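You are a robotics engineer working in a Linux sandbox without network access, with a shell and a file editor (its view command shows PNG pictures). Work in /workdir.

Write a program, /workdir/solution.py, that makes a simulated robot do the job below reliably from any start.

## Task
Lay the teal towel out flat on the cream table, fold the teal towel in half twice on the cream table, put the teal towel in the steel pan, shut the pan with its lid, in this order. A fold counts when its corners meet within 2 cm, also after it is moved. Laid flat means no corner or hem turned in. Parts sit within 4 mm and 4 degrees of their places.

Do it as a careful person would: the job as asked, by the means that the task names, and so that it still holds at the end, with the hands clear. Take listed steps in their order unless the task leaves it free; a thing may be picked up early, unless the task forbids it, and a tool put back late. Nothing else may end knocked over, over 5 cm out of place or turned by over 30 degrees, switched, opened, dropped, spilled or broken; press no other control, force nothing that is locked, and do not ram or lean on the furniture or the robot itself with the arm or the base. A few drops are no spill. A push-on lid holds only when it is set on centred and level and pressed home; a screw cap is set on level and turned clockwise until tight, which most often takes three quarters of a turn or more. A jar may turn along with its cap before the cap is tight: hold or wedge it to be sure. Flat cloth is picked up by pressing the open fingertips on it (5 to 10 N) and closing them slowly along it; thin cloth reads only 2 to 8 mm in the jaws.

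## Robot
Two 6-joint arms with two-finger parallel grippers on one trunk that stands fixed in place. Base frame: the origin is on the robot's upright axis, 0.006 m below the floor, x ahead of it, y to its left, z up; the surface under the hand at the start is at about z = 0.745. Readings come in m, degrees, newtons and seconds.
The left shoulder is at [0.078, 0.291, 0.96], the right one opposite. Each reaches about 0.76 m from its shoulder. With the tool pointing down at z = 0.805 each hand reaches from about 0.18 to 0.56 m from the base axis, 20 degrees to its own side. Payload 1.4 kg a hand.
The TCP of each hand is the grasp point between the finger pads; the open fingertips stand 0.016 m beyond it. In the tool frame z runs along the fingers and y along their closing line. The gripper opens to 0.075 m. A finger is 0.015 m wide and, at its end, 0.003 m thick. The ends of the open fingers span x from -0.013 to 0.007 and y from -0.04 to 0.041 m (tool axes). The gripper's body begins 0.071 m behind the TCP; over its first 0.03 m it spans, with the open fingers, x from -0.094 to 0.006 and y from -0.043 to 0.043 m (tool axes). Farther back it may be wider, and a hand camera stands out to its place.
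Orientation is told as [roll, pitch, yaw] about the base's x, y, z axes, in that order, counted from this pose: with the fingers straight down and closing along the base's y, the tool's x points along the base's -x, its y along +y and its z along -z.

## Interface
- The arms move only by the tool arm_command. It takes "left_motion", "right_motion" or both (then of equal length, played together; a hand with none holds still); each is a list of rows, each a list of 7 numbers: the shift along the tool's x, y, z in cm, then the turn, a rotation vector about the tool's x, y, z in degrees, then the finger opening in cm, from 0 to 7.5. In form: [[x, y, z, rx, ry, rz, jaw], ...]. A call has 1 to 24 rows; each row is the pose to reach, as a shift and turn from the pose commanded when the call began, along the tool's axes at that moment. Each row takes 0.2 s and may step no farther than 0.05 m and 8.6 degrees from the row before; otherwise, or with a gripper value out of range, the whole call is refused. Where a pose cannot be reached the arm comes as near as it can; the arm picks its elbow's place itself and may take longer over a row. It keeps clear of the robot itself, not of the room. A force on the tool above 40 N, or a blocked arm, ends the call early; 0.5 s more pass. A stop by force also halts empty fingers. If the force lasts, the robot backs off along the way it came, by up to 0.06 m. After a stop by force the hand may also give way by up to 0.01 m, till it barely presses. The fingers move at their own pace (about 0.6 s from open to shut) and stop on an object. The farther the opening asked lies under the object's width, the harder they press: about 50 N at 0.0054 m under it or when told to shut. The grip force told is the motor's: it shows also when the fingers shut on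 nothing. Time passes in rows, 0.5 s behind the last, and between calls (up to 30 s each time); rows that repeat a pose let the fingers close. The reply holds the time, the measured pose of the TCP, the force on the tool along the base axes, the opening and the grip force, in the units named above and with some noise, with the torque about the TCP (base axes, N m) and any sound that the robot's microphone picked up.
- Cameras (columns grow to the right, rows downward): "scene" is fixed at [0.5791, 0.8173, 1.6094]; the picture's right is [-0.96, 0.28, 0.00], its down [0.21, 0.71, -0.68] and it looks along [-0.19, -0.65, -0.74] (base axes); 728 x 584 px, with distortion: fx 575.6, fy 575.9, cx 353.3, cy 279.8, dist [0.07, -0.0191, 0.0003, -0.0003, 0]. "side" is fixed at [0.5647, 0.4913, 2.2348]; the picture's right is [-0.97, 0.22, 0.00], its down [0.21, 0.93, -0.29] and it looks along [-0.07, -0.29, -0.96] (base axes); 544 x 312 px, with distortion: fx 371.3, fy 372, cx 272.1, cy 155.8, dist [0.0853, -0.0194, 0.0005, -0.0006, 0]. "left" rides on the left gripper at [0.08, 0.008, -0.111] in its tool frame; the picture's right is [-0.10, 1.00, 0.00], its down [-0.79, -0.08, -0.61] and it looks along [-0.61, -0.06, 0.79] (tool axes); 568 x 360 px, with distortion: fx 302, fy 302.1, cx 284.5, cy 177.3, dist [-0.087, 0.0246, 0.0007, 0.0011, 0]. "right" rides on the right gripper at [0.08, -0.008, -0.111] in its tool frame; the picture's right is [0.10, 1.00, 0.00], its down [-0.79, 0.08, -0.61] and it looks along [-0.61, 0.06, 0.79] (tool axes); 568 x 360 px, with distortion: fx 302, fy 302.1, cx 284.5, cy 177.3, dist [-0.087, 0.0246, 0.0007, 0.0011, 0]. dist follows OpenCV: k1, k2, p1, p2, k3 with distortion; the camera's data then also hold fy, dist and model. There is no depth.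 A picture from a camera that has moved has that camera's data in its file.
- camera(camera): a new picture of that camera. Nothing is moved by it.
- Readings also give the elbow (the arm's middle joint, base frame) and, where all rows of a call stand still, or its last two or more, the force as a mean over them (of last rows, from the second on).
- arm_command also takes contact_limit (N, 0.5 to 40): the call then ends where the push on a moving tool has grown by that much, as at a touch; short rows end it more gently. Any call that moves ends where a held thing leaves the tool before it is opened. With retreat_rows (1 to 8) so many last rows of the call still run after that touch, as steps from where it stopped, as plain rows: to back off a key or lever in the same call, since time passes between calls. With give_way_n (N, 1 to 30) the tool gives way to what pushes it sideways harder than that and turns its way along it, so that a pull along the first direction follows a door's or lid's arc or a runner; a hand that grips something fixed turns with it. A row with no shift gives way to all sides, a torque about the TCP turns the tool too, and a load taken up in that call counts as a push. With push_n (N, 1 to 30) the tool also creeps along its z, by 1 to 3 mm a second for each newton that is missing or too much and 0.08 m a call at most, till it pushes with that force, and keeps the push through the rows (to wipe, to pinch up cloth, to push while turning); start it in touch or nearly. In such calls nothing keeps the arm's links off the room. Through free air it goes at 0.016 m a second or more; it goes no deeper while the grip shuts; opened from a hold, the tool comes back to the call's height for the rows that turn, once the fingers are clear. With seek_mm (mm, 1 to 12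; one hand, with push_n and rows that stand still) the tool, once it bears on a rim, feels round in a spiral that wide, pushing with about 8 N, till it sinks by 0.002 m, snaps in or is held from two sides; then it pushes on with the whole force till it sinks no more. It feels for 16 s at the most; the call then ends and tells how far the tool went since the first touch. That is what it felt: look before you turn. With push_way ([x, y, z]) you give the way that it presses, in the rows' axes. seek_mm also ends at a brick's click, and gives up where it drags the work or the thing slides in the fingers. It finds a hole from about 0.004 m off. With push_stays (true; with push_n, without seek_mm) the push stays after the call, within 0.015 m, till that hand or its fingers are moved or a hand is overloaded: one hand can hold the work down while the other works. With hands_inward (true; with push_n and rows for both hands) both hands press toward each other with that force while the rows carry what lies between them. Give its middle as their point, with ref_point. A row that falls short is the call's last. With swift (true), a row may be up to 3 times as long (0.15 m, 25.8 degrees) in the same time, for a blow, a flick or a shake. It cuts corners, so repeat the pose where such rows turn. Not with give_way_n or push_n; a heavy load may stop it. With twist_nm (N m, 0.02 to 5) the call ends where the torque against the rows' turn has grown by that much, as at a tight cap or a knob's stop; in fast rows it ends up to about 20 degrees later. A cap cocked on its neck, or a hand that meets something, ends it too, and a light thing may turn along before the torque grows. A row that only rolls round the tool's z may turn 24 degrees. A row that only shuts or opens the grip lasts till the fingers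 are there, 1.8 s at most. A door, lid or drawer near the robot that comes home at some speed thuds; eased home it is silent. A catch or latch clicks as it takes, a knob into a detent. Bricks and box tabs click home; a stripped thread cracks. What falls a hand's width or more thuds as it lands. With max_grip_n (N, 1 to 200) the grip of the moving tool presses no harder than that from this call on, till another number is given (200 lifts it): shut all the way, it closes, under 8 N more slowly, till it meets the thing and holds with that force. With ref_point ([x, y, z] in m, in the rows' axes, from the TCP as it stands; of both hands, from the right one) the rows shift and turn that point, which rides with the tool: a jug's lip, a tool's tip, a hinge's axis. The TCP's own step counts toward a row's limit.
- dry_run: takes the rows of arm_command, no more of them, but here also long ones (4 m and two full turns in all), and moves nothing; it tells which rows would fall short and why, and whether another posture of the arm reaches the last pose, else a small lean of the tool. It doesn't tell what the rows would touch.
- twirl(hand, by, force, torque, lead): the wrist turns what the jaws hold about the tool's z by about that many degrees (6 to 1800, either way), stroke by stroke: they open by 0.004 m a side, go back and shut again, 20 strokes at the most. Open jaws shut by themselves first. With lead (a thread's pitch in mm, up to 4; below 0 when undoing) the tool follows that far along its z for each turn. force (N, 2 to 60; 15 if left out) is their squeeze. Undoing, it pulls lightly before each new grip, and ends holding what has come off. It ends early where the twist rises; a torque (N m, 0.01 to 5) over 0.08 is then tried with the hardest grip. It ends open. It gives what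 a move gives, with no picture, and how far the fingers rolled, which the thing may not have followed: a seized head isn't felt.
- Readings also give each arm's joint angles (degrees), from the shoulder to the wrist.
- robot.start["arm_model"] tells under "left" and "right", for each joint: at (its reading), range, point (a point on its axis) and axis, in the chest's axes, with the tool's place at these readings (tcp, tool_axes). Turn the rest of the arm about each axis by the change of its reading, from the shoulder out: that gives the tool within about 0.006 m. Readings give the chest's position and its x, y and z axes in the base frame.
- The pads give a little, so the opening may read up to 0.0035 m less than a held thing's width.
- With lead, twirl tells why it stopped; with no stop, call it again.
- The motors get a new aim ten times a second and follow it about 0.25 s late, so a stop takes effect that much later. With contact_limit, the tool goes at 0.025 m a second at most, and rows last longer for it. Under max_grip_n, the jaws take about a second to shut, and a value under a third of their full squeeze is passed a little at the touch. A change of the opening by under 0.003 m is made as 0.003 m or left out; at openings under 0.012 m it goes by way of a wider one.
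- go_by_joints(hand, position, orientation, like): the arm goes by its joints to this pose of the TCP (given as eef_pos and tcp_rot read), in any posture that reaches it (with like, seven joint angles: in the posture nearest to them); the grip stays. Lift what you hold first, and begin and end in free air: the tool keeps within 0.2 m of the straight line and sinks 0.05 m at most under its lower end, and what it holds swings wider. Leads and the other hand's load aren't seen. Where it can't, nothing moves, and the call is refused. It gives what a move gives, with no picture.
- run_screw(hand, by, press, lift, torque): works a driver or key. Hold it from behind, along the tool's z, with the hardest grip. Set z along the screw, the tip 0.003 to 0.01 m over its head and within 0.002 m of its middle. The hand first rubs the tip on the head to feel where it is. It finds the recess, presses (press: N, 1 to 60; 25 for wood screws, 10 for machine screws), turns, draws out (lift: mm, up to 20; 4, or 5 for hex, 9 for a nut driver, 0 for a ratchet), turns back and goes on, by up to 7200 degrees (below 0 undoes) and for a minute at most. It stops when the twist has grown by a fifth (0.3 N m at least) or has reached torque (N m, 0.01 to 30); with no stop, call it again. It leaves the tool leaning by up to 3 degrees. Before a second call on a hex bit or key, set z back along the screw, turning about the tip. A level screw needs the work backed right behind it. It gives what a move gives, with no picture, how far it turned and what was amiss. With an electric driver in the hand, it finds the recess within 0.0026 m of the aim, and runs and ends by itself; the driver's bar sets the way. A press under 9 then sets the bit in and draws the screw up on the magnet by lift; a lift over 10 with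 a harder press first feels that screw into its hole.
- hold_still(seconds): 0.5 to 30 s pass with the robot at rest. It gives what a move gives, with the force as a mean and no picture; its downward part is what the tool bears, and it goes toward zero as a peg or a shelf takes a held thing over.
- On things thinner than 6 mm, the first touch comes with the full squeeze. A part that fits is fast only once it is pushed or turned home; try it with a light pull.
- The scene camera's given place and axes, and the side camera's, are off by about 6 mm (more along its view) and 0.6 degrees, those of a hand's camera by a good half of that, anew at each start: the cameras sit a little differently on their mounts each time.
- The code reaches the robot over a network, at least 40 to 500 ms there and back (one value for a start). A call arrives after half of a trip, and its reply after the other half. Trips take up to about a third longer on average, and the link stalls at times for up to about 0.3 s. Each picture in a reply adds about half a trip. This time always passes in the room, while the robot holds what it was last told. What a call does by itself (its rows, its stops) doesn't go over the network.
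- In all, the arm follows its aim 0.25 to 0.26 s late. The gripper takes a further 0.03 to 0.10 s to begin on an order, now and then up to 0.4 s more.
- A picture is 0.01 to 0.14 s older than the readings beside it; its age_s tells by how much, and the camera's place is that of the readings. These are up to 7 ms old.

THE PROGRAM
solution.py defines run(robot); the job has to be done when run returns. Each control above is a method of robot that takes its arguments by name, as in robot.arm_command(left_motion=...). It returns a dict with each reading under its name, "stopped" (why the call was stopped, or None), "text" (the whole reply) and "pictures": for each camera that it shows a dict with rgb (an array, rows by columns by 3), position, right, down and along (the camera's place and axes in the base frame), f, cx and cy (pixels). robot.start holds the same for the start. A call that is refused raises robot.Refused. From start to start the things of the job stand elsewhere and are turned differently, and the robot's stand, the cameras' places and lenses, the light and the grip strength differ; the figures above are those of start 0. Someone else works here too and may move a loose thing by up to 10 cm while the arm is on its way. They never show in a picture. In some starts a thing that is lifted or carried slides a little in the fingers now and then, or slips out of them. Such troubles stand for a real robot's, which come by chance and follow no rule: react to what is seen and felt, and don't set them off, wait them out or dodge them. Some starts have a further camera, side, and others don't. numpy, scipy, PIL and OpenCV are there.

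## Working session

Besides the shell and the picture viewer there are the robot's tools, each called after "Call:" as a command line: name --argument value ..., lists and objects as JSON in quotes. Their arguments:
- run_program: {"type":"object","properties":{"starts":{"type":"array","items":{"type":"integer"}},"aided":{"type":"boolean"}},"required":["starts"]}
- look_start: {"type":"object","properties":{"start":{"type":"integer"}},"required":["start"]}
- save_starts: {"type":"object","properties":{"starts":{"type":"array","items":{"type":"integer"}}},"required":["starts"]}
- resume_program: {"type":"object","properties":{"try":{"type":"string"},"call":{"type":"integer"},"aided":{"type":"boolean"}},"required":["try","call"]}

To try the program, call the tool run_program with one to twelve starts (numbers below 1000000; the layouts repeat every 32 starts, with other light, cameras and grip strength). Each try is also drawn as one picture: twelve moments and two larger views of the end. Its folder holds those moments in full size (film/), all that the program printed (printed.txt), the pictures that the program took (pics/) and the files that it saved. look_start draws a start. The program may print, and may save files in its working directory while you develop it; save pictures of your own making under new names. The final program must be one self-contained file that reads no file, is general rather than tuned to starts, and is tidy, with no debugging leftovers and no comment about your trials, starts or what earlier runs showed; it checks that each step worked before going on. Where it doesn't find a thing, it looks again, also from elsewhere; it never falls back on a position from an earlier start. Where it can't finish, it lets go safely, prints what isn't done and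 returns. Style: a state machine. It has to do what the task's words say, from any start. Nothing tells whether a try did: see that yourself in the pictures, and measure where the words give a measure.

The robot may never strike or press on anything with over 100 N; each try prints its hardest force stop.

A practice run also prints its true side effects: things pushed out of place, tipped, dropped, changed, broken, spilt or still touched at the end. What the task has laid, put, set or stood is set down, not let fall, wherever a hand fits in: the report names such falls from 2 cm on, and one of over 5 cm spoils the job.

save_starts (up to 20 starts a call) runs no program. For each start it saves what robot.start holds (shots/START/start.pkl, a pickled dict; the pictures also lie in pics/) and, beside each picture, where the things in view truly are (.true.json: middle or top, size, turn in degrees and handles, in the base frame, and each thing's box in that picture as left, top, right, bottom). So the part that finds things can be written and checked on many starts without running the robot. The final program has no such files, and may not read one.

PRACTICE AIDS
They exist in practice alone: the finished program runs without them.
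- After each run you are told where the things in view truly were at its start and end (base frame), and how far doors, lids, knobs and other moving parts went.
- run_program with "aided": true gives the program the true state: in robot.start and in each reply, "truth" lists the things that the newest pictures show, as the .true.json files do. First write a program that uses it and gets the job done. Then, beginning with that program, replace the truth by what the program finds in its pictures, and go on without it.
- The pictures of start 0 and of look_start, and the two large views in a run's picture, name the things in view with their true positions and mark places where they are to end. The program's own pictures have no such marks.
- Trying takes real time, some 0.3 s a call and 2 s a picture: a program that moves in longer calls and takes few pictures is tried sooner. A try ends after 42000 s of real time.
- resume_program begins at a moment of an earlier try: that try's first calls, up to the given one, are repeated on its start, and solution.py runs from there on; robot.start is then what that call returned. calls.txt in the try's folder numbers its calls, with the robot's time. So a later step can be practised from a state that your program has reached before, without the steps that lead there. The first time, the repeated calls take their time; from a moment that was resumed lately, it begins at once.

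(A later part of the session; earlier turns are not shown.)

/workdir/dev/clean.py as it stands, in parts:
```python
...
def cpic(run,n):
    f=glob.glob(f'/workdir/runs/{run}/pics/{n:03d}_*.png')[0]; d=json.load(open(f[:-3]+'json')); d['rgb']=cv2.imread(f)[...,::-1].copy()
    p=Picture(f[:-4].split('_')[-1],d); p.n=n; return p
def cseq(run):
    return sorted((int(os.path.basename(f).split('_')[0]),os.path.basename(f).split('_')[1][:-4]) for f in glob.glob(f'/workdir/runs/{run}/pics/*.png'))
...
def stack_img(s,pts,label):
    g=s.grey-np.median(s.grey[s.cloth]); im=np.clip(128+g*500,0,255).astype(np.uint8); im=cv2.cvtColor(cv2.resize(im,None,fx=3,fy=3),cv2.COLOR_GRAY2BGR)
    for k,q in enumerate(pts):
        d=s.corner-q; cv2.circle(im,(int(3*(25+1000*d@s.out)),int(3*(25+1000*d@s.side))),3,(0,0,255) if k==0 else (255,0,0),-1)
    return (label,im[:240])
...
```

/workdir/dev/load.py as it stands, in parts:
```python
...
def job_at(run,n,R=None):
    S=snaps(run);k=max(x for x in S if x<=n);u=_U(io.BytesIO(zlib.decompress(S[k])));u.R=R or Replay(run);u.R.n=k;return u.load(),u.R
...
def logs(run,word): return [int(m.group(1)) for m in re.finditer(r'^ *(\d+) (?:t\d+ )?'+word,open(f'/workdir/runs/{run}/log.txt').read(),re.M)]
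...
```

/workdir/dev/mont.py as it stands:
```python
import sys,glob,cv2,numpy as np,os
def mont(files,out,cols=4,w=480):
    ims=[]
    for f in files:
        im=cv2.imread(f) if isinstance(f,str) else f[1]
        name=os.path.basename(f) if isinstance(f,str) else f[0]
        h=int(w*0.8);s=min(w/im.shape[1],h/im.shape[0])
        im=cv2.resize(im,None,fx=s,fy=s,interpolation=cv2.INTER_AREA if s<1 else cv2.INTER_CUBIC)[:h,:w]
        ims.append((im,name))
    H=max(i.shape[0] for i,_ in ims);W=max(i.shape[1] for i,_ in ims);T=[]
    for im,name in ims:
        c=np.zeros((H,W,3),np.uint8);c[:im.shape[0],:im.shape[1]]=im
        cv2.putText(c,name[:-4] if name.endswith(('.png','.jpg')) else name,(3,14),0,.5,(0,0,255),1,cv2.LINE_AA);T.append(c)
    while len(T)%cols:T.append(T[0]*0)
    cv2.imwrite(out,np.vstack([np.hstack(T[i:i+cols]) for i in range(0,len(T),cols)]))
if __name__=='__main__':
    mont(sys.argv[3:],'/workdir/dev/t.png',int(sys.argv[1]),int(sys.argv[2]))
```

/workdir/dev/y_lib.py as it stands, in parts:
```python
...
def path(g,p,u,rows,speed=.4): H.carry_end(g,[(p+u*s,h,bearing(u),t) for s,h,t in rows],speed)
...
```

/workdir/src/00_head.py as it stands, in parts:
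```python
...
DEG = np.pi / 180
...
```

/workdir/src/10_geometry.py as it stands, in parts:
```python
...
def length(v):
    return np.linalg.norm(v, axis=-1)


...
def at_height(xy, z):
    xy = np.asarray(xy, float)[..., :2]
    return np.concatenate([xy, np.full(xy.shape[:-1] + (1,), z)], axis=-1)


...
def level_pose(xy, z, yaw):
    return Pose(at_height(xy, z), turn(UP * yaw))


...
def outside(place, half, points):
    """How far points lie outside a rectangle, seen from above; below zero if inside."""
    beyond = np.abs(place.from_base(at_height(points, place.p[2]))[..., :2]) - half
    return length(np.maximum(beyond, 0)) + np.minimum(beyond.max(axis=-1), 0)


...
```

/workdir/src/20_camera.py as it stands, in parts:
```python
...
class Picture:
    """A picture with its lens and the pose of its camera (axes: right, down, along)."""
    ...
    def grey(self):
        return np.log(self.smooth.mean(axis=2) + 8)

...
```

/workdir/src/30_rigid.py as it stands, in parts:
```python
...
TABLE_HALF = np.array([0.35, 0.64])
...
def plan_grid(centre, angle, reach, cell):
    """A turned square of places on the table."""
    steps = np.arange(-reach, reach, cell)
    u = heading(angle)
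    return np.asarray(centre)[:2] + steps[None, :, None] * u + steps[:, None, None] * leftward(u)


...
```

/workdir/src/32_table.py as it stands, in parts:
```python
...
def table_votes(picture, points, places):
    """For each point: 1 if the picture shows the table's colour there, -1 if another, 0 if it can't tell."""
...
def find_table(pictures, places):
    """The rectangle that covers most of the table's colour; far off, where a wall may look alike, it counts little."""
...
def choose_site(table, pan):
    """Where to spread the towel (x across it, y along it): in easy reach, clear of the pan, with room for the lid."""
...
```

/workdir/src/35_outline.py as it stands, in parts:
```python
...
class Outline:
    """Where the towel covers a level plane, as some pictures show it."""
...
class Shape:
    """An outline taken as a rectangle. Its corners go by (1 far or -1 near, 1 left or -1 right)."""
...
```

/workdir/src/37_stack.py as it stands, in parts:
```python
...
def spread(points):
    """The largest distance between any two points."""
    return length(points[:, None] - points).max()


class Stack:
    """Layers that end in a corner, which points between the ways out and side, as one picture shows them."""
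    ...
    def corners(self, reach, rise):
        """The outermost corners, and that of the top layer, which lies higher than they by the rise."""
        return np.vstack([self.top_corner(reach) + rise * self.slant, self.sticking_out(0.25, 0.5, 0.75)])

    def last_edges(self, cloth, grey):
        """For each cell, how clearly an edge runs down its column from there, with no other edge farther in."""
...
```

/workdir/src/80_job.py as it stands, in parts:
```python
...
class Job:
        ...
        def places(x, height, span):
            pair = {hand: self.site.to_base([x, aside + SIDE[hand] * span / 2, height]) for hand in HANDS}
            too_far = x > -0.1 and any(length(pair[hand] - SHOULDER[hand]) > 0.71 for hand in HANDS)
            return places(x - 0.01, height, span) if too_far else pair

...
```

View /workdir/dev/t.png

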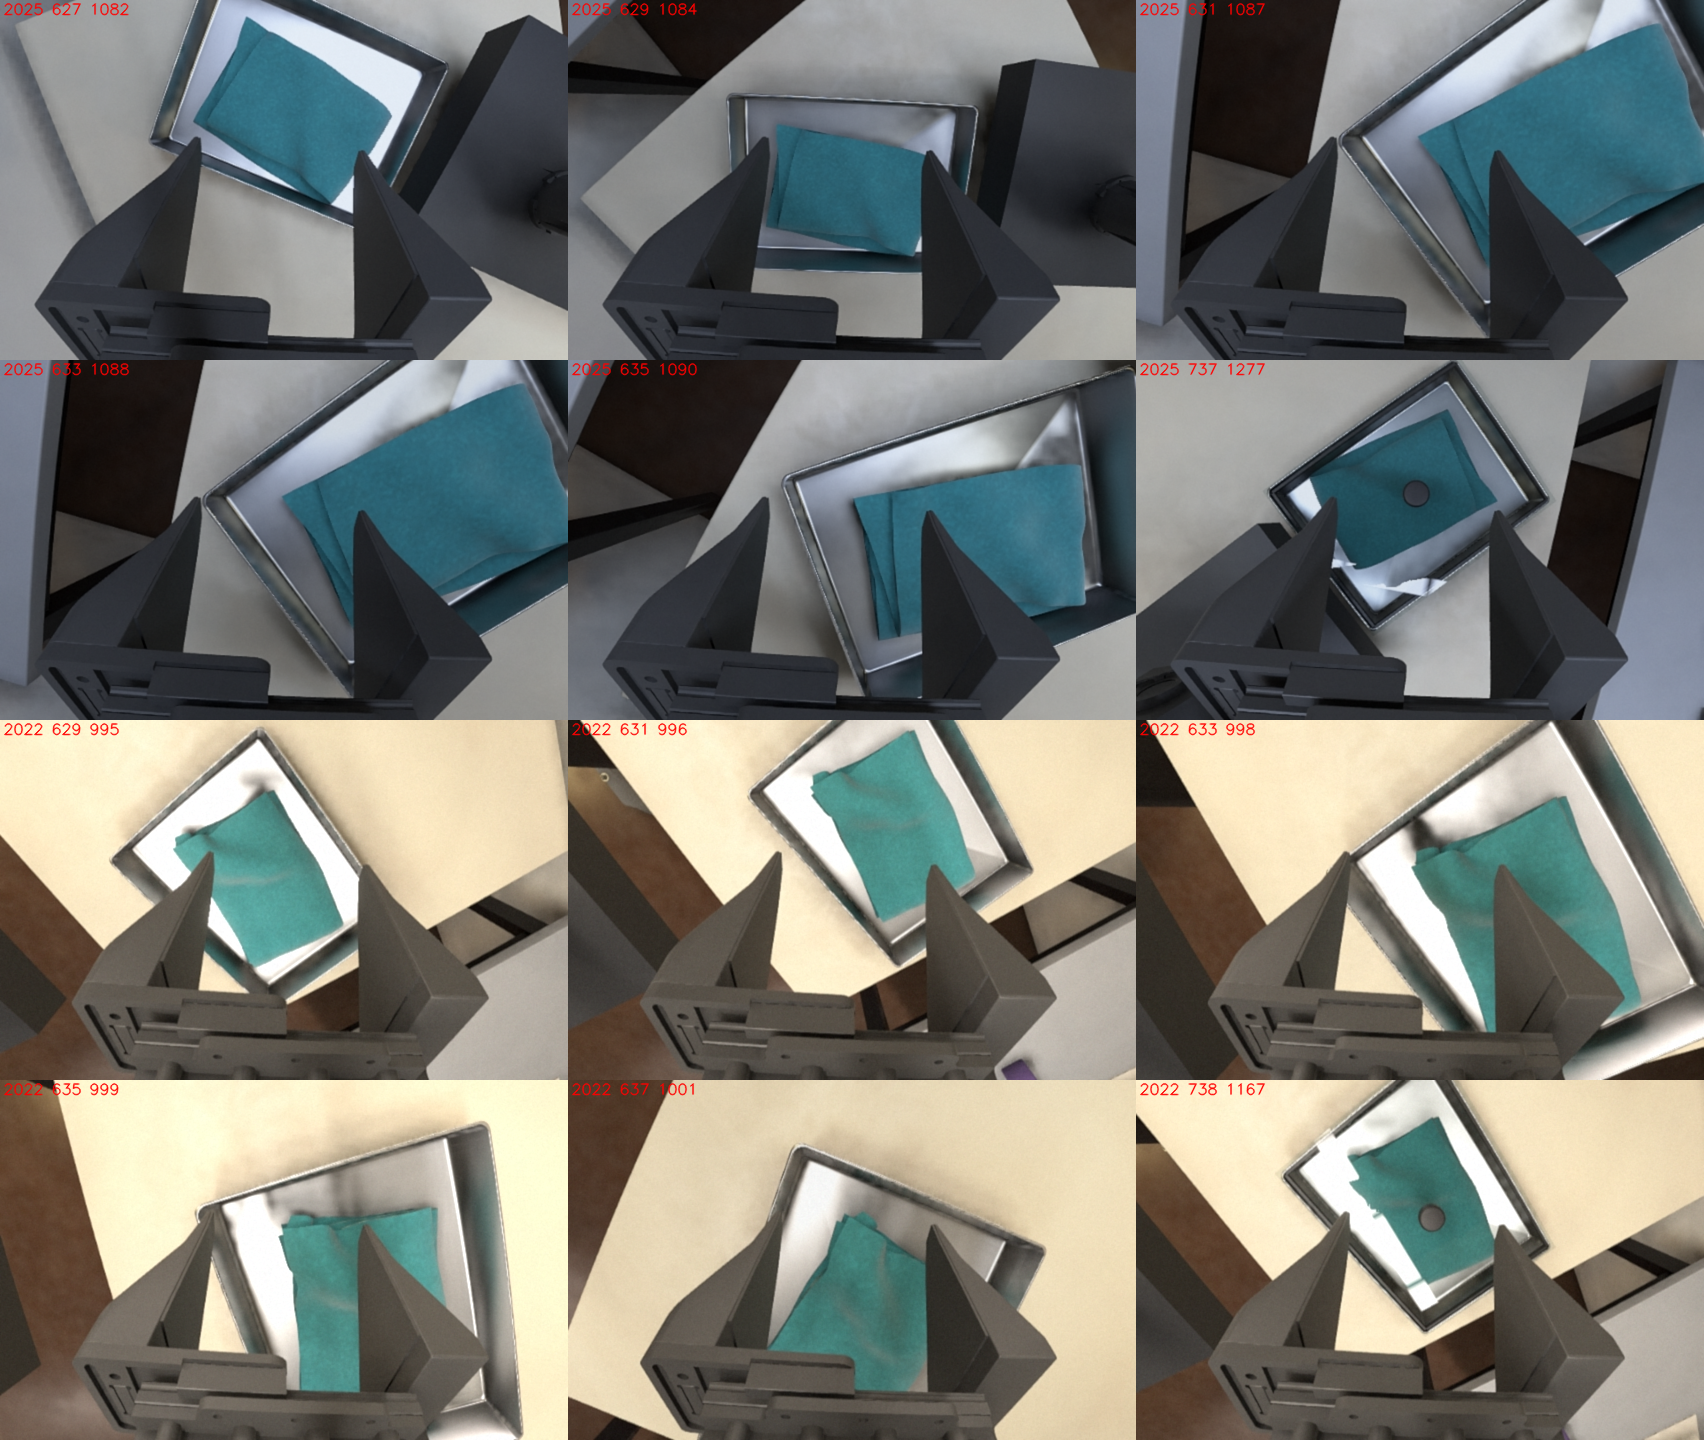

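View /workdir/dev/t1.png

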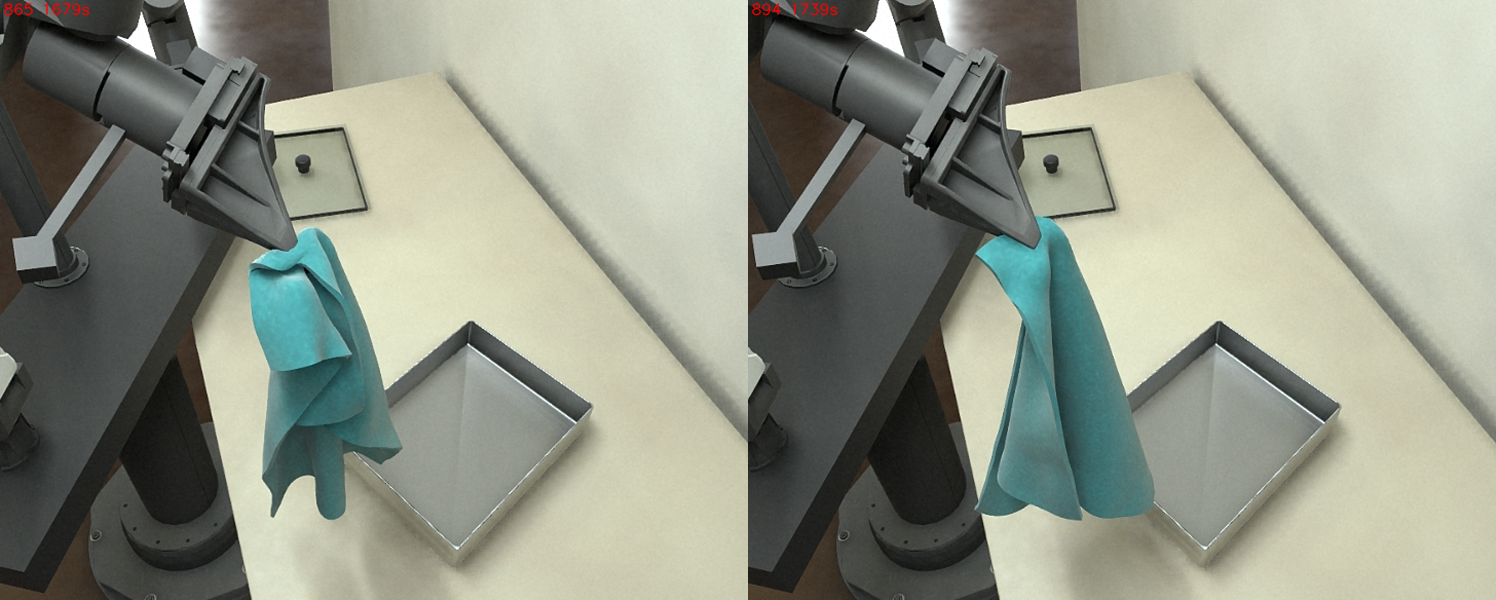

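```bash
cd /workdir; ls -t dev/t1[23]*.py | head -12; for f in $(ls -t dev/t13[1-9].py | head -9); do echo "== $f"; head -c 1500 $f; done; ls -la dev/*.pkl; ls -d runs/*/pics | wc -l; ls runs/*/calls.pkl | wc -l; ls -d runs/*/pics | sed 's/_.*//' | uniq -c
```

```text
dev/t139.py
dev/t138.py
dev/t137.py
dev/t136.py
dev/t135.py
dev/t134.py
dev/t133.py
dev/t132.py
dev/t131.py
dev/t130.py
dev/t128.py
dev/t127.py
== dev/t139.py
exec(open('/workdir/dev/load.py').read())
E=pickle.load(open('dev/stows.pkl','rb'));L=[]
for i,(g,run,n,o,g0,d,o2) in enumerate(E[1:]):
    C=calls(run);h=[x for x in HANDS if x+'_motion' in C[n-2][1]][0]
    def cor(k):
        t=[x for x in C[k][2].get('truth') or [] if 'towel' in x['name']]
        return np.array(t[0]['own_corners']) if t else None
    k0=max(k for k in range(n-22,n-3) if C[k][0]=='camera');c0=cor(k0);order=np.argsort(c0[:,2]);s=''
    job,_=job_at(run,n,R=type('R',(),{})());b=job.body
    def rel(k):
        kk=k
        while 'left_eef_pos' not in C[kk][2]:kk-=1
        b.readings=C[kk][2];P=b.pose(h);c=cor(k)
        return None if c is None else np.round(1000*(c[order]-P.to_base(TIP))@P.axes).astype(int),b.opening(h)
    kp=[k for k in range(k0,n) if 'push_n' in C[k][1]][0]
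    r0,_=rel(kp);r,_=rel(n);sg=np.sign(r[:,0].mean())
    s=f"{run.replace('start','')}:{n} {h[0]}{sg:+.0f} {g0}>{g} pre x{r0[:,0]*int(sg)} y{r0[:,1]} z{-r0[0,2]} | x{r[:,0]*int(sg)} z{-r[:,2]} |"
    for k in range(n-1,n+6):
        r,o=rel(k)
        if C[k][0]!='camera': s+=f" {1000*o:.1f}"+('' if r is None or np.abs(r).max()<75 else f"L{np.abs(r).max(1).argmax()+1}")
    print(s)
    if i<6 or i>24:
        f=sorted(glob.glob(f'runs/{run}/pics/*.png'),key=lambda f:int(os.path.basename(f).split('_')[0]));f=[x for x in f if '/000_' not in x]
        j=sum(C[k][0]=='camera' for k in range(n+1))-1;L.append((f"{run.replace('start','')} {g0}>{g}",cv2.imread(f[j])[20:260,134:434]))
mo== dev/t138.py
exec(open('/workdir/dev/load.py').read())
L=[];E=[]
for k in sys.argv[1:]:
  for run in runs(k):
    T=open(f'runs/{run}/log.txt').read()
    for m in re.finditer(r'(\d+) took o([\d.]+) GAP (\d+) (.*)\n(?:.*locate.*\n)* *\d+ laid ([\d.]+)\n *\d+ off o[\d.]+ GAP (\d+)',T):
        E.append((int(m[6]),run,int(m[1]),float(m[2]),int(m[3]),m[4],1000*float(m[5])))
E.sort(reverse=True)
pickle.dump(E,open('dev/stows.pkl','wb'))
for g,run,n,o,g0,d,o2 in E:
    print(run.replace('start',''),n,f'o{o}>{o2:.1f} gap {g0}>{g}',d if g>25 else '')
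for g,run,n,o,g0,d,o2 in E[:12]+E[-12:]:
    C=calls(run);r=decode(C[n][2]);im=list(r['pictures'].values())[0]['rgb']
    L.append((f"{run.replace('start','')} o{o} {g0}>{g}",im[20:260,134:434,::-1]))
mont(L,'dev/t.png',6,260)
== dev/t137.py
import re,glob,sys,collections,pickle
import numpy as np
np.set_printoptions(precision=2,suppress=True,linewidth=200)
R=[]
for k in sys.argv[1:]:
  for f in sorted(glob.glob(f'runs/{k}_*/log.txt')):
    s=f.split('/')[1];fresh=None;g=None;st=None;cur=None
    for l in open(f):
        m=re.match(r'(\d+) t\d+ (\w+)',l)
        if m:
            st=m[2]
            if st in('GRAB','TIDY'): cur=None
        m=re.search(r'shape .* yaw (-?\d+) .*\| gaps (\[.*?\]) (\[.*?\]) at (.*)',l)
        if m:
            a=np.radians(int(m[1]));at=np.array(eval(m[4]));A=np.array([[np.cos(a),-np.sin(a)],[np.sin(a),np.cos(a)]])
            g={('l' if p[1]>at[:,1].mean() else 'r'):np.array(eval(x))[:2]@A for x,p in zip((m[2],m[3]),at)}
        m=re.search(r'fold2 (\w)\w+ (-?\d+) (-?\d+) .*open ([\d.]+)',l)
        if m and g:
            h=m[1];sg=np.array([1,1 if h=='l' else -1]);cur=dict(run=s,hand=h,m=g[h]*sg,f=g['r' if h=='l' else 'l']*sg,open=1000*float(m[4]));R.append(cur);g=None
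        m=re.search(r'(\d+) stack (\d+)n(\d+)l([-\d]+)c\d+ true (\d+) (.*)',l)
        if m and cur is not None: cur.setdefault(st[6],np.array(eval(m[6])))
pickle.dump(R,open('dev/folds.pkl','wb'))
def reg(name,y,X):
    X=np.c_[np.ones(len(y)),X];c=np.linalg.lstsq(X,y,rcond=None)[0];r=y-X@c
    print(name,len(y),c,'se',np.sqrt(np.diag(np.linalg.inv(X.T@X)))*r.std(),f'sd {y.std():.1f} -> {r.std():.1f}')
def gap(d): return np.linalg.norm(d[:,None]-d,axis=-1).max()
X=np.array([[r['m'][0],r['f'][0]] for r in R])
reg== dev/t136.py
exec(open('/workdir/dev/clean.py').read())
run=sys.argv[1];L=[]
for n in map(int,sys.argv[2:]):
    p=cpic(run,n);L.append((f'#{n}',(255*(p.rgb[125:205,270:370,::-1]/255)**.55).astype(np.uint8)))
mont(L,'dev/t.png',4,360)
== dev/t135.py
import re,glob,sys,collections
import numpy as np
np.set_printoptions(precision=2,suppress=True,linewidth=200)
R=[];PAN=[]
for k in sys.argv[1:]:
  for f in sorted(glob.glob(f'runs/{k}_*/log.txt')):
    s=f.split('/')[1];fresh=None;H=[];last=None
    for l in open(f):
        m=re.match(r'(\d+) t\d+ (\w+)',l)
        if m: st=m[2]
        m=re.search(r'held2 o([\d.]+) (\[.*\])',l)
        if m: H.append(np.array(eval(m[2])))
        m=re.search(r'fold2 (\w)\w+ (-?\d+) (-?\d+) (\[.*?\]) shift (\[.*?\]) open ([\d.]+)',l)
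        if m: fresh=[m[1]=='r',int(m[2]),int(m[3])+40,1000*float(m[6])-4.1,eval(m[5])[0]]
        m=re.search(r'(\d+) stack (\d+)n(\d+)l([-\d]+)c\d+ true (\d+) (.*)',l)
        if m and int(m[5])<45:
            d=np.array(eval(m.group(6)));u=d[2:].mean(0)
            if fresh: R.append([*u,*fresh,H[-1][:,2].mean()]);fresh=None
            if st=='CHECK_PAN' and last is not None: PAN.append(np.r_[last.ravel(),d.ravel()]);last=None
            elif st=='CHECK_FOLD': last=d
R=np.array(R,float);print(len(R),R.mean(0),R.std(0))
for a in (0,1):
    X=np.c_[np.ones(len(R)),R[:,2:7]];y=np.clip(R[:,a],-15,12);c=np.linalg.lstsq(X,y,rcond=None)[0];r=y-X@c
    print('axis',a,'1,right,lean,tilt,open,shift',c,'se',np.sqrt(np.diag(np.linalg.inv(X.T@X)))*r.std(),'sd',y.std(),r.std())
PAN=np.array(PAN,float);print(len(PAN));print(PAN.mean(0).reshape(2,8));print(PAN.std(0).reshape(2,8));print((PAN[:,8:]-PAN[:,:8]).std(0))
print([round(np.polyfit(PAN[:,i],PAN[:,8+i],1)[0],2) for== dev/t134.py
exec(open('/workdir/dev/clean.py').read())
run=sys.argv[1];S=ctimes(run);L=[]
for t,st,msg in cprints(run):
    if 'within' in msg:
        P=[s for s in S if s[2]<=t+.5][-4:]
        for n,c,_ in (P[0],P[2],P[3]):
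            p=cpic(run,n);L.append((f'{t:.0f} {st[6]} {msg[-5:-3]} #{n}{c[0]}',p.rgb[90:220,204:364,::-1]))
mont(L,'dev/t.png',9,175)
== dev/t133.py
# per-start repeatability of the true offsets
import re,glob,sys,collections
import numpy as np
D=collections.defaultdict(list);U=collections.defaultdict(list);LO=collections.defaultdict(list)
for k in sys.argv[1:]:
  for f in sorted(glob.glob(f'runs/{k}_*/log.txt')):
    s=f.split('/')[1];prev=st=None;fresh=False
    for l in open(f):
        m=re.match(r'(\d+) t\d+ (\w+)',l)
        if m: prev,st=st,m.group(2)
        m=re.search(r'shape .* yaw (-?\d+) .*\| gaps (\[.*?\]) (\[.*?\]) at (.*)',l)
        if m and prev=='FOLD_ONCE':
            a=np.radians(int(m[1]));at=np.array(eval(m[4]))
            for g,p in zip((m[2],m[3]),at): D[s,int(p[1]>at[:,1].mean())].append(np.array(eval(g))[:2]@[np.cos(a),np.sin(a)])
        m=re.search(r'fold2 (\w)\w+ (-?\d+) (-?\d+) .* open ([\d.]+)',l)
        if m: fresh=True;LO[s].append(float(m[4])<.0031)
        m=re.search(r'(\d+) stack (\d+)n(\d+)l([-\d]+)c\d+ true (\d+) (.*)',l)
        if m and fresh and int(m[5])<45:
            d=np.array(eval(m.group(6)));u=d[2:].mean(0);fresh=False
            U[s,0].append(u[0]);U[s,1].append(u[1])
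def rep(name,G):
    al=np.concatenate(G);P=np.array([(g[i],g[i+1]) for g in G for i in range(len(g)-1)])
    print(name,f'n {len(al)} mean {al.mean():.1f} sd {al.std():.1f} pairs {len(P)} corr {np.corrcoef(P.T)[0,1]:.2f}')
for e in (0,1): rep(f'fold1 end {e}',[np.clip(v,-22,22) for (s,k),v in D.items() if k==e])
for e in (0,1): rep(f'fold2 axis {e}',[np.clip(v,-15,15) for (s,k),v in U.items() if k==e])== dev/t132.py
# per start: the chain of true results
import re,glob,sys
import numpy as np
for k in sys.argv[1:]:
  for f in sorted(glob.glob(f'runs/{k}_*/log.txt')):
    out=[];
    for l in open(f):
        m=re.match(r'(\d+) t\d+ (\w+)',l)
        if m:
            st=m.group(2)
            if st=='FOLD_ONCE': out.append('\n     ')
            if st=='UNFOLD': out.append('UNF')
        m=re.search(r'pair (\d+) (\w+) (\[.*\])',l)
        if m: d=eval(m[3]); out.append(f'p{m[1]}/{m[2]}={d[1][0]-d[0][0]:+d}')
        m=re.search(r'fold2 (\w)\w+ (-?\d+) (-?\d+) .* open ([\d.]+)',l)
        if m: out.append(f'{m[1]}{m[2]},{m[3]} o{1000*float(m[4]):.1f}')
        m=re.search(r'took 2 ([\d.]+)',l)
        if m: out.append(f't{1000*float(m[1]):.1f}')
        m=re.search(r'(\d+) stack (\d+)n(\d+)l([-\d]+)c\d+ true (\d+) (.*)',l)
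        if m:
            d=np.array(eval(m.group(6)));u=d[2:].mean(0)
            out.append(f"{st[6]}{m[2]}={m[5]}({u[0]:+.0f},{u[1]:+.0f})")
    if out.count('\n     ')>1: print(f.split('/')[1].replace('start',''),*out)
== dev/t131.py
exec(open('/workdir/dev/clean.py').read())
L=[]
for n in (305,651,814,930,1091,1287):
    p=cpic('124_start2007',n); z=.745
    side,out=heading(0),leftward(heading(0))
    s=Stack(p,z,look_point(p,z),out,side,.08); c=p.project(at_height(s.corner,z))
    M=np.array([[6,0,300-6*c[0]],[0,6,100-6*c[1]]]); im=cv2.warpAffine((255*(p.rgb/255)**.55).astype(np.uint8),M,(480,240),flags=cv2.INTER_CUBIC)[...,::-1].copy()
    m=cv2.warpAffine(p.towel*255,M,(480,240))>127
    cv2.drawContours(im,cv2.findContours(m.astype(np.uint8),0,1)[0],-1,(0,0,255),1)
    L.append((str(n),im))
mont(L,'dev/t.png',3,480)
-rw-r--r-- 1 agent agent    40738 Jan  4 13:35 dev/f1.pkl
-rw-r--r-- 1 agent agent    28484 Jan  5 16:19 dev/folds.pkl
-rw-r--r-- 1 agent agent      634 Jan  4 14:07 dev/jobs.pkl
-rw-r--r-- 1 agent agent 13586661 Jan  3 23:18 dev/obs1.pkl
-rw-r--r-- 1 agent agent 13586661 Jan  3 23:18 dev/obs18.pkl
-rw-r--r-- 1 agent agent 13586661 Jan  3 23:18 dev/obs22.pkl
-rw-r--r-- 1 agent agent 13586661 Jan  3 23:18 dev/obs8.pkl
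-rw-r--r-- 1 agent agent 26377884 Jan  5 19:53 dev/stC.pkl
-rw-r--r-- 1 agent agent     3074 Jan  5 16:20 dev/stows.pkl
20
187
     10 runs/128
     10 runs/129
```

```bash
cd /workdir; python3 dev/t130.py runs/129_start2029 1735 1800 12 left; cp dev/t.png dev/t1.png; awk '$2>1735 && $2<1800' runs/129_start2029/calls.txt | cut -c1-100; sed -n 1,45p src/32_table.py; cat > dev/t145.py <<'EOF'
exec(open('/workdir/dev/load.py').read())
for run in ('127_start109','128_start109'):
    job,_=job_at(run,logs(run,'INSPECT')[0],type('R',(),{})())
    t,p=job.scene.table,job.scene.places['pan'];print(t.p,t.yaw/DEG,p.p,p.yaw/DEG,job.site.p)
for d in [(0,0,0),(0.01,0,0),(-0.01,0,0),(0,0.02,0),(0,-.02,0),(0,0,2),(0,0,-2),(0,-.06,0),(-.03,-.1,0)]:
    s=choose_site(level_pose((.456+d[0],.194+d[1]),.738,(32+d[2])*DEG),level_pose((.611,-.1),.738,147*DEG));print(d,s.p,s.yaw/DEG)
EOF
python3 dev/t145.py
```

```text
891 1737.2 s arm_command
892 1737.3 s camera
893 1738.5 s arm_command
894 1738.6 s camera
895 1739.8 s arm_command
896 1741.1 s arm_command
897 1741.9 s arm_command
898 1742.8 s arm_command
899 1743.6 s arm_command
900 1745.0 s arm_command
901 1752.7 s arm_command
902 1753.9 s arm_command
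903 1754.8 s arm_command
904 1755.6 s arm_command
905 1761.0 s arm_command
906 1764.8 s arm_command
907 1767.9 s arm_command
908 1769.5 s hold_still
909 1769.6 s camera
910 1769.8 s camera
911 1772.9 s arm_command
912 1778.3 s arm_command
913 1780.1 s arm_command
914 1785.0 s arm_command
915 1785.2 s camera
916 1787.1 s arm_command
917 1789.1 s arm_command
918 1790.3 s arm_command
919 1793.8 s arm_command
920 1794.8 s arm_command
921 1794.9 s camera
922 1797.6 s arm_command
923 1799.0 s arm_command


# ---------------------------------------------------------------- finding the table and a place to work

TOWEL_HALF = np.array([0.15, 0.225])


def table_votes(picture, points, places):
    """For each point: 1 if the picture shows the table's colour there, -1 if another, 0 if it can't tell."""
    covered = cv2.dilate(picture.hidden | picture.towel, disc(4))
    pixels = picture.project(points)
    for name, place in places.items():
        corners = place.to_base(np.vstack([box_corners(box) for box in SOLIDS[name]]))
        if picture.camera.from_base(corners)[:, 2].min() > 0.05:
            cv2.fillConvexPoly(covered, cv2.convexHull(picture.project(corners).astype(np.int32)), 1)
    seen = sample(covered, pixels, 1.0) == 0
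    beside = seen & (np.min([outside(place, OUTER_HALF, points) for place in places.values()], axis=0) < 0.06)
    if beside.sum() < 20:
        return np.zeros(seen.shape)
    colour = np.log(sample(picture.smooth, pixels) + 4)
    colour -= np.percentile(colour[beside], 70, axis=0)
    return seen * np.where((colour.mean(axis=-1) > -0.7) & (np.ptp(colour, axis=-1) < 0.12), 1.0, -1.0)


def find_table(pictures, places):
    """The rectangle that covers most of the table's colour; far off, where a wall may look alike, it counts little."""
    z = places["lid"].p[2]
    grid = plan_grid((0.4, 0), 0, 1.0, 0.0125)
    votes = np.clip(sum(table_votes(picture, at_height(grid, z), places) for picture in pictures), -2, 2)
    votes[(votes < 0) & np.all(np.abs(grid) < DECK[1, :2] + 0.03, axis=-1)] = 0
    middle = (places["lid"].p + places["pan"].p) / 2
    behind = (grid - middle[:2]) @ leftward(unit(places["pan"].p - middle)) > 0.1
    cells, weights = grid[votes != 0], (votes * np.where(behind & (votes > 0), 0.02, 1))[votes != 0]
    cell, best = 0.005, (-np.inf, None)
    for angle in bearing(places["lid"].p - middle) + np.arange(-140, -40) * DEG:
        frame = level_pose(middle, z, angle)
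        counts, steps, _ = np.histogram2d(*frame.from_base(at_height(cells, z))[:, :2].T,
                                          np.arange(-1.2, 1.2, cell), weights=weights)
        _, top, _, (column,
                    row) = cv2.minMaxLoc(cv2.blur(counts, (2 * TABLE_HALF[::-1] / cell).round().astype(int).tolist()))
        if top > best[0]:
            best = (top, level_pose(frame.to_base([steps[row], steps[column], 0]), z, angle))
    return best[1]


[0.448 0.179 0.738] 32.67654944467772 [ 0.608 -0.102  0.738] 147.1272724588713 [0.38  0.25  0.738]
[0.447 0.178 0.738] 32.64814356301147 [ 0.608 -0.103  0.738] 147.07843211798794 [0.38  0.25  0.738]
(0, 0, 0) [0.38  0.27  0.738] 0.0
(0.01, 0, 0) [0.38  0.27  0.738] 0.0
(-0.01, 0, 0) [0.38  0.27  0.738] 0.0
(0, 0.02, 0) [0.38  0.27  0.738] 0.0
(0, -0.02, 0) [0.38  0.25  0.738] -5.0
(0, 0, 2) [0.38  0.27  0.738] 0.0
(0, 0, -2) [0.38  0.27  0.738] 0.0
(0, -0.06, 0) [0.4   0.23  0.738] -14.999999999999998
(-0.03, -0.1, 0) [0.4   0.23  0.738] -14.999999999999998
```

View /workdir/runs/129_start2029/film.png

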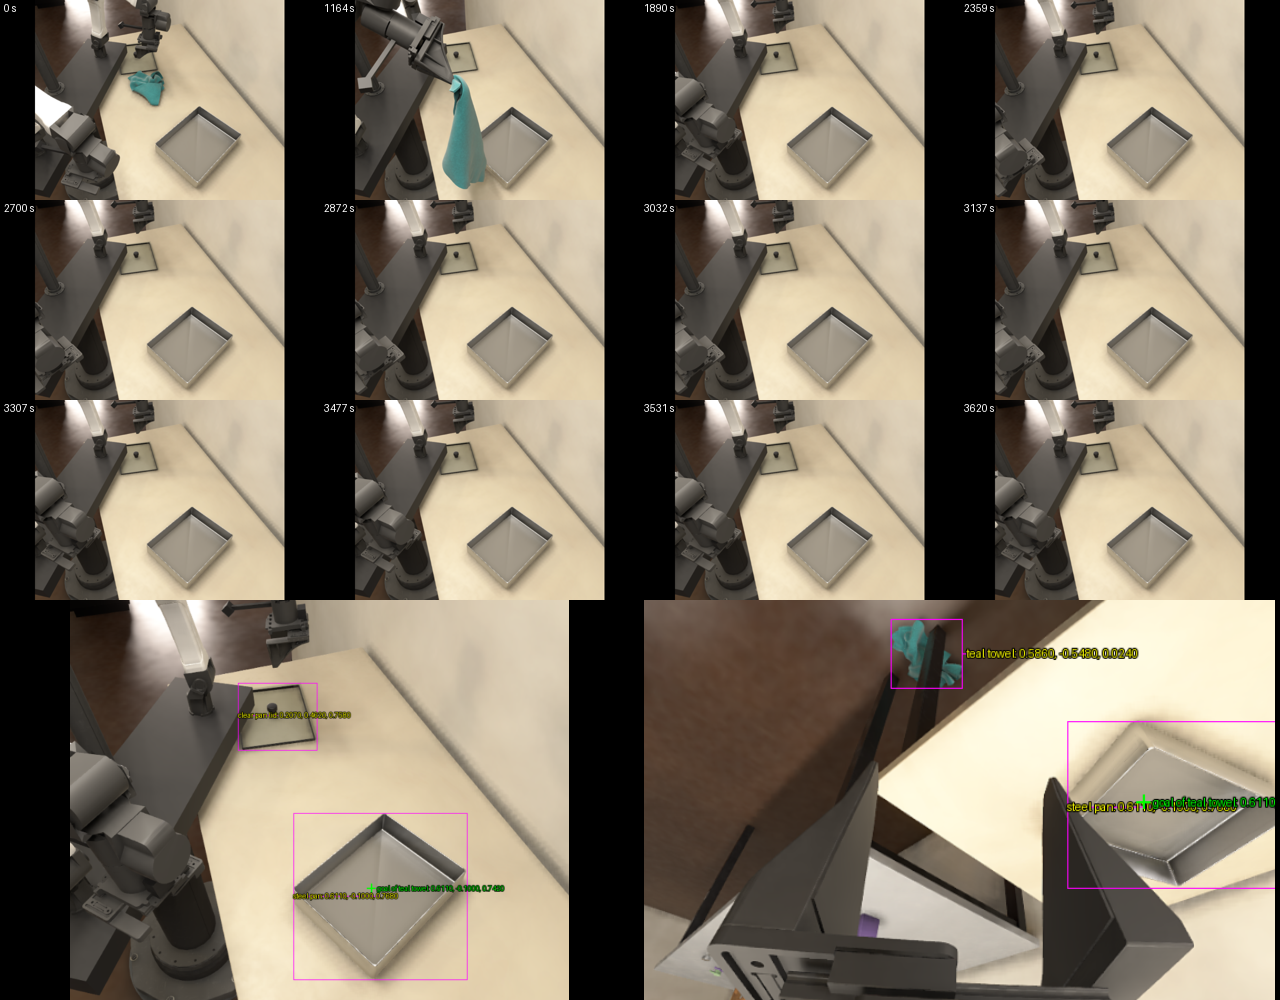

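```bash
cd /workdir; grep -n "def calibrate" -A32 src/60_world.py; cat > dev/t146.py <<'EOF'
exec(open('/workdir/dev/clean.py').read())
run='129_start2029'
S=[s for s in cseq(run) if s[0]<40];print(S)
def cp(n,c):
    f=f'/workdir/runs/{run}/pics/{n:03d}_{c}.png'; d=json.load(open(f[:-3]+'json')); d['rgb']=cv2.imread(f)[...,::-1].copy();return Picture(c,d)
P=[cp(*s) for s in S]
places=dict(lid=level_pose((.207,.462),.738,24*DEG),pan=level_pose((.645,-.089),.738,147*DEG))
t=find_table(P,places);print(t.p,t.yaw/DEG)
grid = plan_grid((0.4, 0), 0, 1.0, 0.0125)
votes = np.clip(sum(table_votes(p, at_height(grid, .738), places) for p in P), -2, 2)
im=cv2.cvtColor((128+60*votes).astype(np.uint8),cv2.COLOR_GRAY2BGR)
im[np.abs(outside(t,TABLE_HALF,grid))<.007]=(0,0,255);im[np.abs(outside(level_pose((.456,.194),.738,32*DEG),TABLE_HALF,grid))<.007]=(0,255,0)
L=[('votes',cv2.resize(im,None,fx=3,fy=3,interpolation=0))]
run='129_start2025'
for n in (631,633,635):
    p=cpic(run,n);z=.746
    o=Outline([p],z,np.array([.1,-.58]),.3);sh=Shape(o,np.pi);c=min(sh.corners.values(),key=lambda c:length(c-[.02,-.68]))
    out=sh.along*np.sign(sh.along@(c-sh.centre));side=sh.across*np.sign(sh.across@(c-sh.centre))
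    s=Stack(p,z,c,out,side);q=s.corners(.045,.01);print(n,sh.size,spread(q),s.slant)
    L.append(stack_img(s,q,str(n)))
    for e in (s.last_edges(s.cloth,s.grey),s.last_edges(s.cloth.T,s.grey.T).T):
        L.append(('e',cv2.cvtColor(cv2.resize((255*e).astype(np.uint8),None,fx=3,fy=3,interpolation=0),cv2.COLOR_GRAY2BGR)[:240]))
mont([(a,cv2.resize(b,(375,300))) for a,b in L[1:]+L[:1]],'dev/t.png',3,375)
EOF
python3 dev/t146.py; grep -l stC dev/*.py
```

```text
155:    def calibrate(self):
156-        """Look at the lid and the pan with every camera, and fit one true frame to it all."""
157-        self.search()
158-        pictures = [self.body.look("scene")]
159-        for hand in HANDS:
160-            near, far = sorted((place.p for place in self.places.values()), key=lambda p: length(p - SHOULDER[hand]))
161-            pictures += self.tour(hand, [(far, 3), (near, 4)])
162-        self.fit_to(pictures)
163-        self.table = find_table(pictures, self.places)
164-
165-    def camera_fixes(self, name, pictures, known, doubt):
166-        """Place a thing by the first of the known cameras that sees it well, and then all cameras by the thing."""
167-        showing = [p for p in pictures if p.name == "scene" or length(p.project(self.places[name].p) - p.middle) < 150]
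168-        for picture in sorted(showing, key=lambda p: length((p.camera.p - self.places[name].p)[:2])):
169-            if picture.name in known and self.locate(name, [picture]):
170-                break
171-        return [fix_camera(p, name, self.places[name], doubt if p.name in known else 8) for p in showing]
172-
173-    def fit_to(self, pictures):
174-        """First by the lid, which is hard to mistake, then by both things."""
175-        fixes, misfits = [], []
176-        for names, doubt in ((["lid"], 8), (FRAMES, 4), (FRAMES, 1.5)):
177-            known = {fix.picture.name for fix in fixes} | {"scene"}
178-            fixes = [fix for name in names for fix in self.camera_fixes(name, pictures, known, doubt) if fix]
179-            if fixes:
180-                self.places, misfits = self.body.calibration.fit(fixes, self.places, pictures)
181-                self.table_z = self.places["lid"].p[2]
182-        agreeing = Counter(fix.picture.name for fix, misfit in zip(fixes, misfits) if misfit < 5)
183-        if min(agreeing[hand] for hand in HANDS) < 2:
184-            raise StepFailed("the cameras don't agree")
185-
186-    def nearer_hand(self, point):
187-        return min(HANDS, key=lambda hand: length((point[:2] - SHOULDER[hand][:2])))
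[(0, 'left'), (0, 'right'), (0, 'scene'), (0, 'side'), (4, 'scene'), (5, 'scene'), (7, 'left'), (10, 'left'), (12, 'left'), (15, 'left'), (17, 'left'), (21, 'left'), (24, 'left'), (26, 'right'), (29, 'right'), (31, 'right'), (33, 'right'), (36, 'right'), (39, 'right')]
[0.489 0.174 0.738] 27.481832142873433
631 [0.207 0.222] 0.0020536832015027227 [0.004 0.205]
633 [0.207 0.223] 0.0021712384373032503 [0.004 0.205]
635 [0.168 0.219] 0.0010117876704933697 [-0.092  0.042]
dev/t153.py
```

View /workdir/dev/t.png

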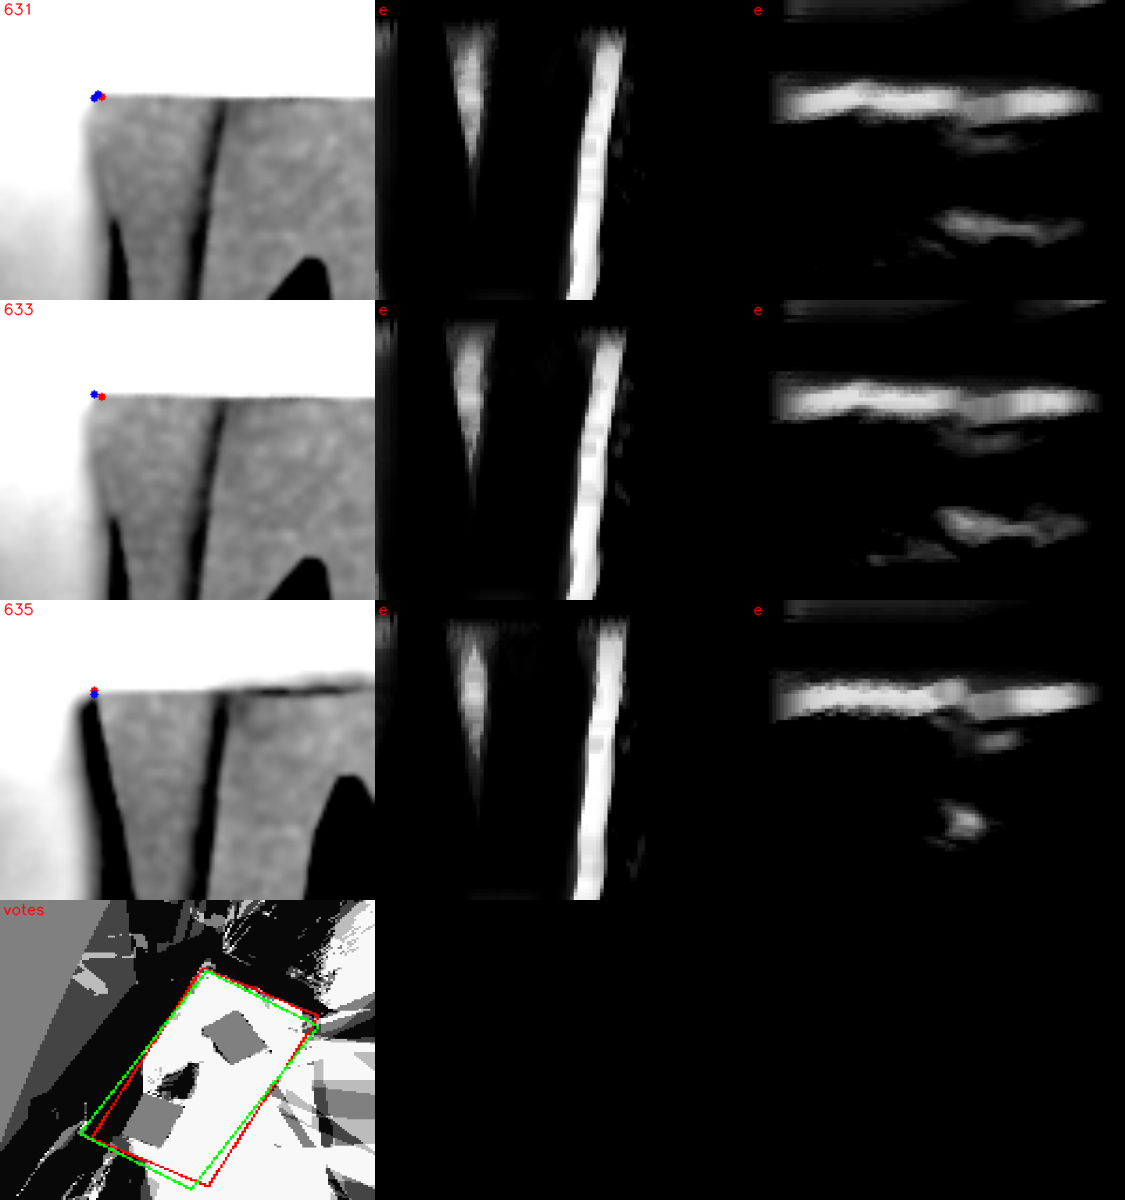

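```bash
cd /workdir; cat dev/t153.py; ls -t dev/t15*.py; cat > dev/t147.py <<'EOF'
exec(open('/workdir/dev/load.py').read())
rng=np.random.default_rng(0)
for d in [(.033,-.02,-4.5)]+[tuple(rng.normal(0,[.02,.025,3])) for _ in range(14)]:
    s=choose_site(level_pose((.456+d[0],.194+d[1]),.738,(32+d[2])*DEG),level_pose((.609,-.1),.738,147*DEG));print(np.array(d),s.p,s.yaw/DEG)
for f in sorted(glob.glob('runs/129_start2029/pics/*.json'),key=lambda f:int(os.path.basename(f).split('_')[0]))[20:48]:
    d=json.load(open(f))
    if 'position' in d and 'scene' not in f:
        p,a=np.array(d['position']),np.array(d['along']);print(os.path.basename(f),p+a*(.738-p[2])/a[2])
EOF
python3 dev/t147.py
```

```text
exec(open('/workdir/dev/clean.py').read())
TRUE={2012:16.3,2013:16.1,2014:27.2,2015:13.3,2016:18.4,2017:14.4,2018:11.2,2019:18.7,2021:14.9}
D=[]
for run in runs(124)+runs(125):
    if not os.path.exists(f'runs/{run}/calls.txt'): continue
    try:T=ctimes(run)
    except Exception: continue
    PR=[x for x in cprints(run) if x[1]=='CHECK_PAN' and 'within' in x[2]]
    for i,(t,st,txt) in enumerate(PR):
        ns=[n for n,c,tt in T if tt<t+.6][-3:];S=[];z=.754
        try:
            p=cpic(run,ns[0]-2);sh=Shape(Outline([p],z,look_point(p,z),.2,True),0)
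            for n in ns:
                p=cpic(run,n);near=look_point(p,z);d=near-sh.centre
                side,out=sh.across*np.sign(d@sh.across),sh.along*np.sign(d@sh.along)
                ol=Outline([p],z,near,.2,True);c=ol.corner(out+side,near,.06)
                S.append(Stack(p,z,c-.02*unit(out+side),out,side,.03).__dict__)
        except StepFailed as e: print(run,t,e);continue
        g=TRUE.get(int(run[-4:])) if i==len(PR)-1 else None
        D.append(dict(name=f"{run.replace('start','')}:{ns[0]}",C=None,true=g,S=S,pan=True,logged=txt.split()[-2],wall=-1,overhang=0))
pickle.dump(D,open('dev/stC.pkl','wb'));print(len(D))
dev/t159.py
dev/t158.py
dev/t157.py
dev/t156.py
dev/t155.py
dev/t154.py
dev/t153.py
dev/t152.py
dev/t151.py
dev/t150.py
dev/t15.py
[ 0.033 -0.02  -4.5  ] [0.39  0.25  0.738] -10.0
[ 0.003 -0.003  1.921] [0.38  0.27  0.738] 0.0
[ 0.002 -0.013  1.085] [0.38  0.25  0.738] -5.0
[ 0.026  0.024 -2.111] [0.38  0.27  0.738] 0.0
[-0.025 -0.016  0.124] [0.38  0.27  0.738] 0.0
[-0.047 -0.005 -3.738] [0.38  0.27  0.738] 0.0
[-0.015 -0.014 -0.949] [0.38  0.27  0.738] 0.0
[ 0.008  0.026 -0.386] [0.38  0.27  0.738] 0.0
[ 0.027 -0.017  1.055] [0.39  0.25  0.738] -10.0
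[ 0.018  0.002 -2.23 ] [0.38  0.27  0.738] 0.0
[-0.018 -0.011  0.661] [0.38  0.27  0.738] 0.0
[-0.02  -0.005 -0.478] [0.38  0.27  0.738] 0.0
[0.011 0.005 1.066] [0.38  0.27  0.738] 0.0
[-0.013 -0.003  2.352] [0.38  0.27  0.738] 0.0
[ 0.03  -0.031  4.542] [0.39  0.24  0.738] -10.0
044_right.json [ 0.679 -0.134  0.738]
062_right.json [ 0.629 -0.139  0.738]
067_right.json [ 0.645 -0.15   0.738]
070_left.json [ 0.347 -0.056  0.738]
072_right.json [ 0.398 -0.358  0.738]
074_left.json [0.398 0.222 0.738]
077_right.json [ 0.371 -0.612  0.738]
079_left.json [0.425 0.486 0.738]
084_left.json [ 0.424 -0.266  0.738]
087_right.json [ 0.581 -0.413  0.738]
091_right.json [ 0.603 -0.032  0.738]
093_left.json [ 0.352 -0.059  0.738]
096_right.json [ 0.383 -0.244  0.738]
098_left.json [0.399 0.224 0.738]
100_right.json [ 0.43  -0.511  0.738]
103_left.json [0.421 0.486 0.738]
106_left.json [0.461 0.069 0.738]
126_right.json [1.734 0.293 0.738]
135_right.json [ 0.487 -0.127  0.738]
149_left.json [ 0.425 -0.265  0.738]
151_right.json [ 0.583 -0.414  0.738]
155_right.json [ 0.513 -0.093  0.738]
```

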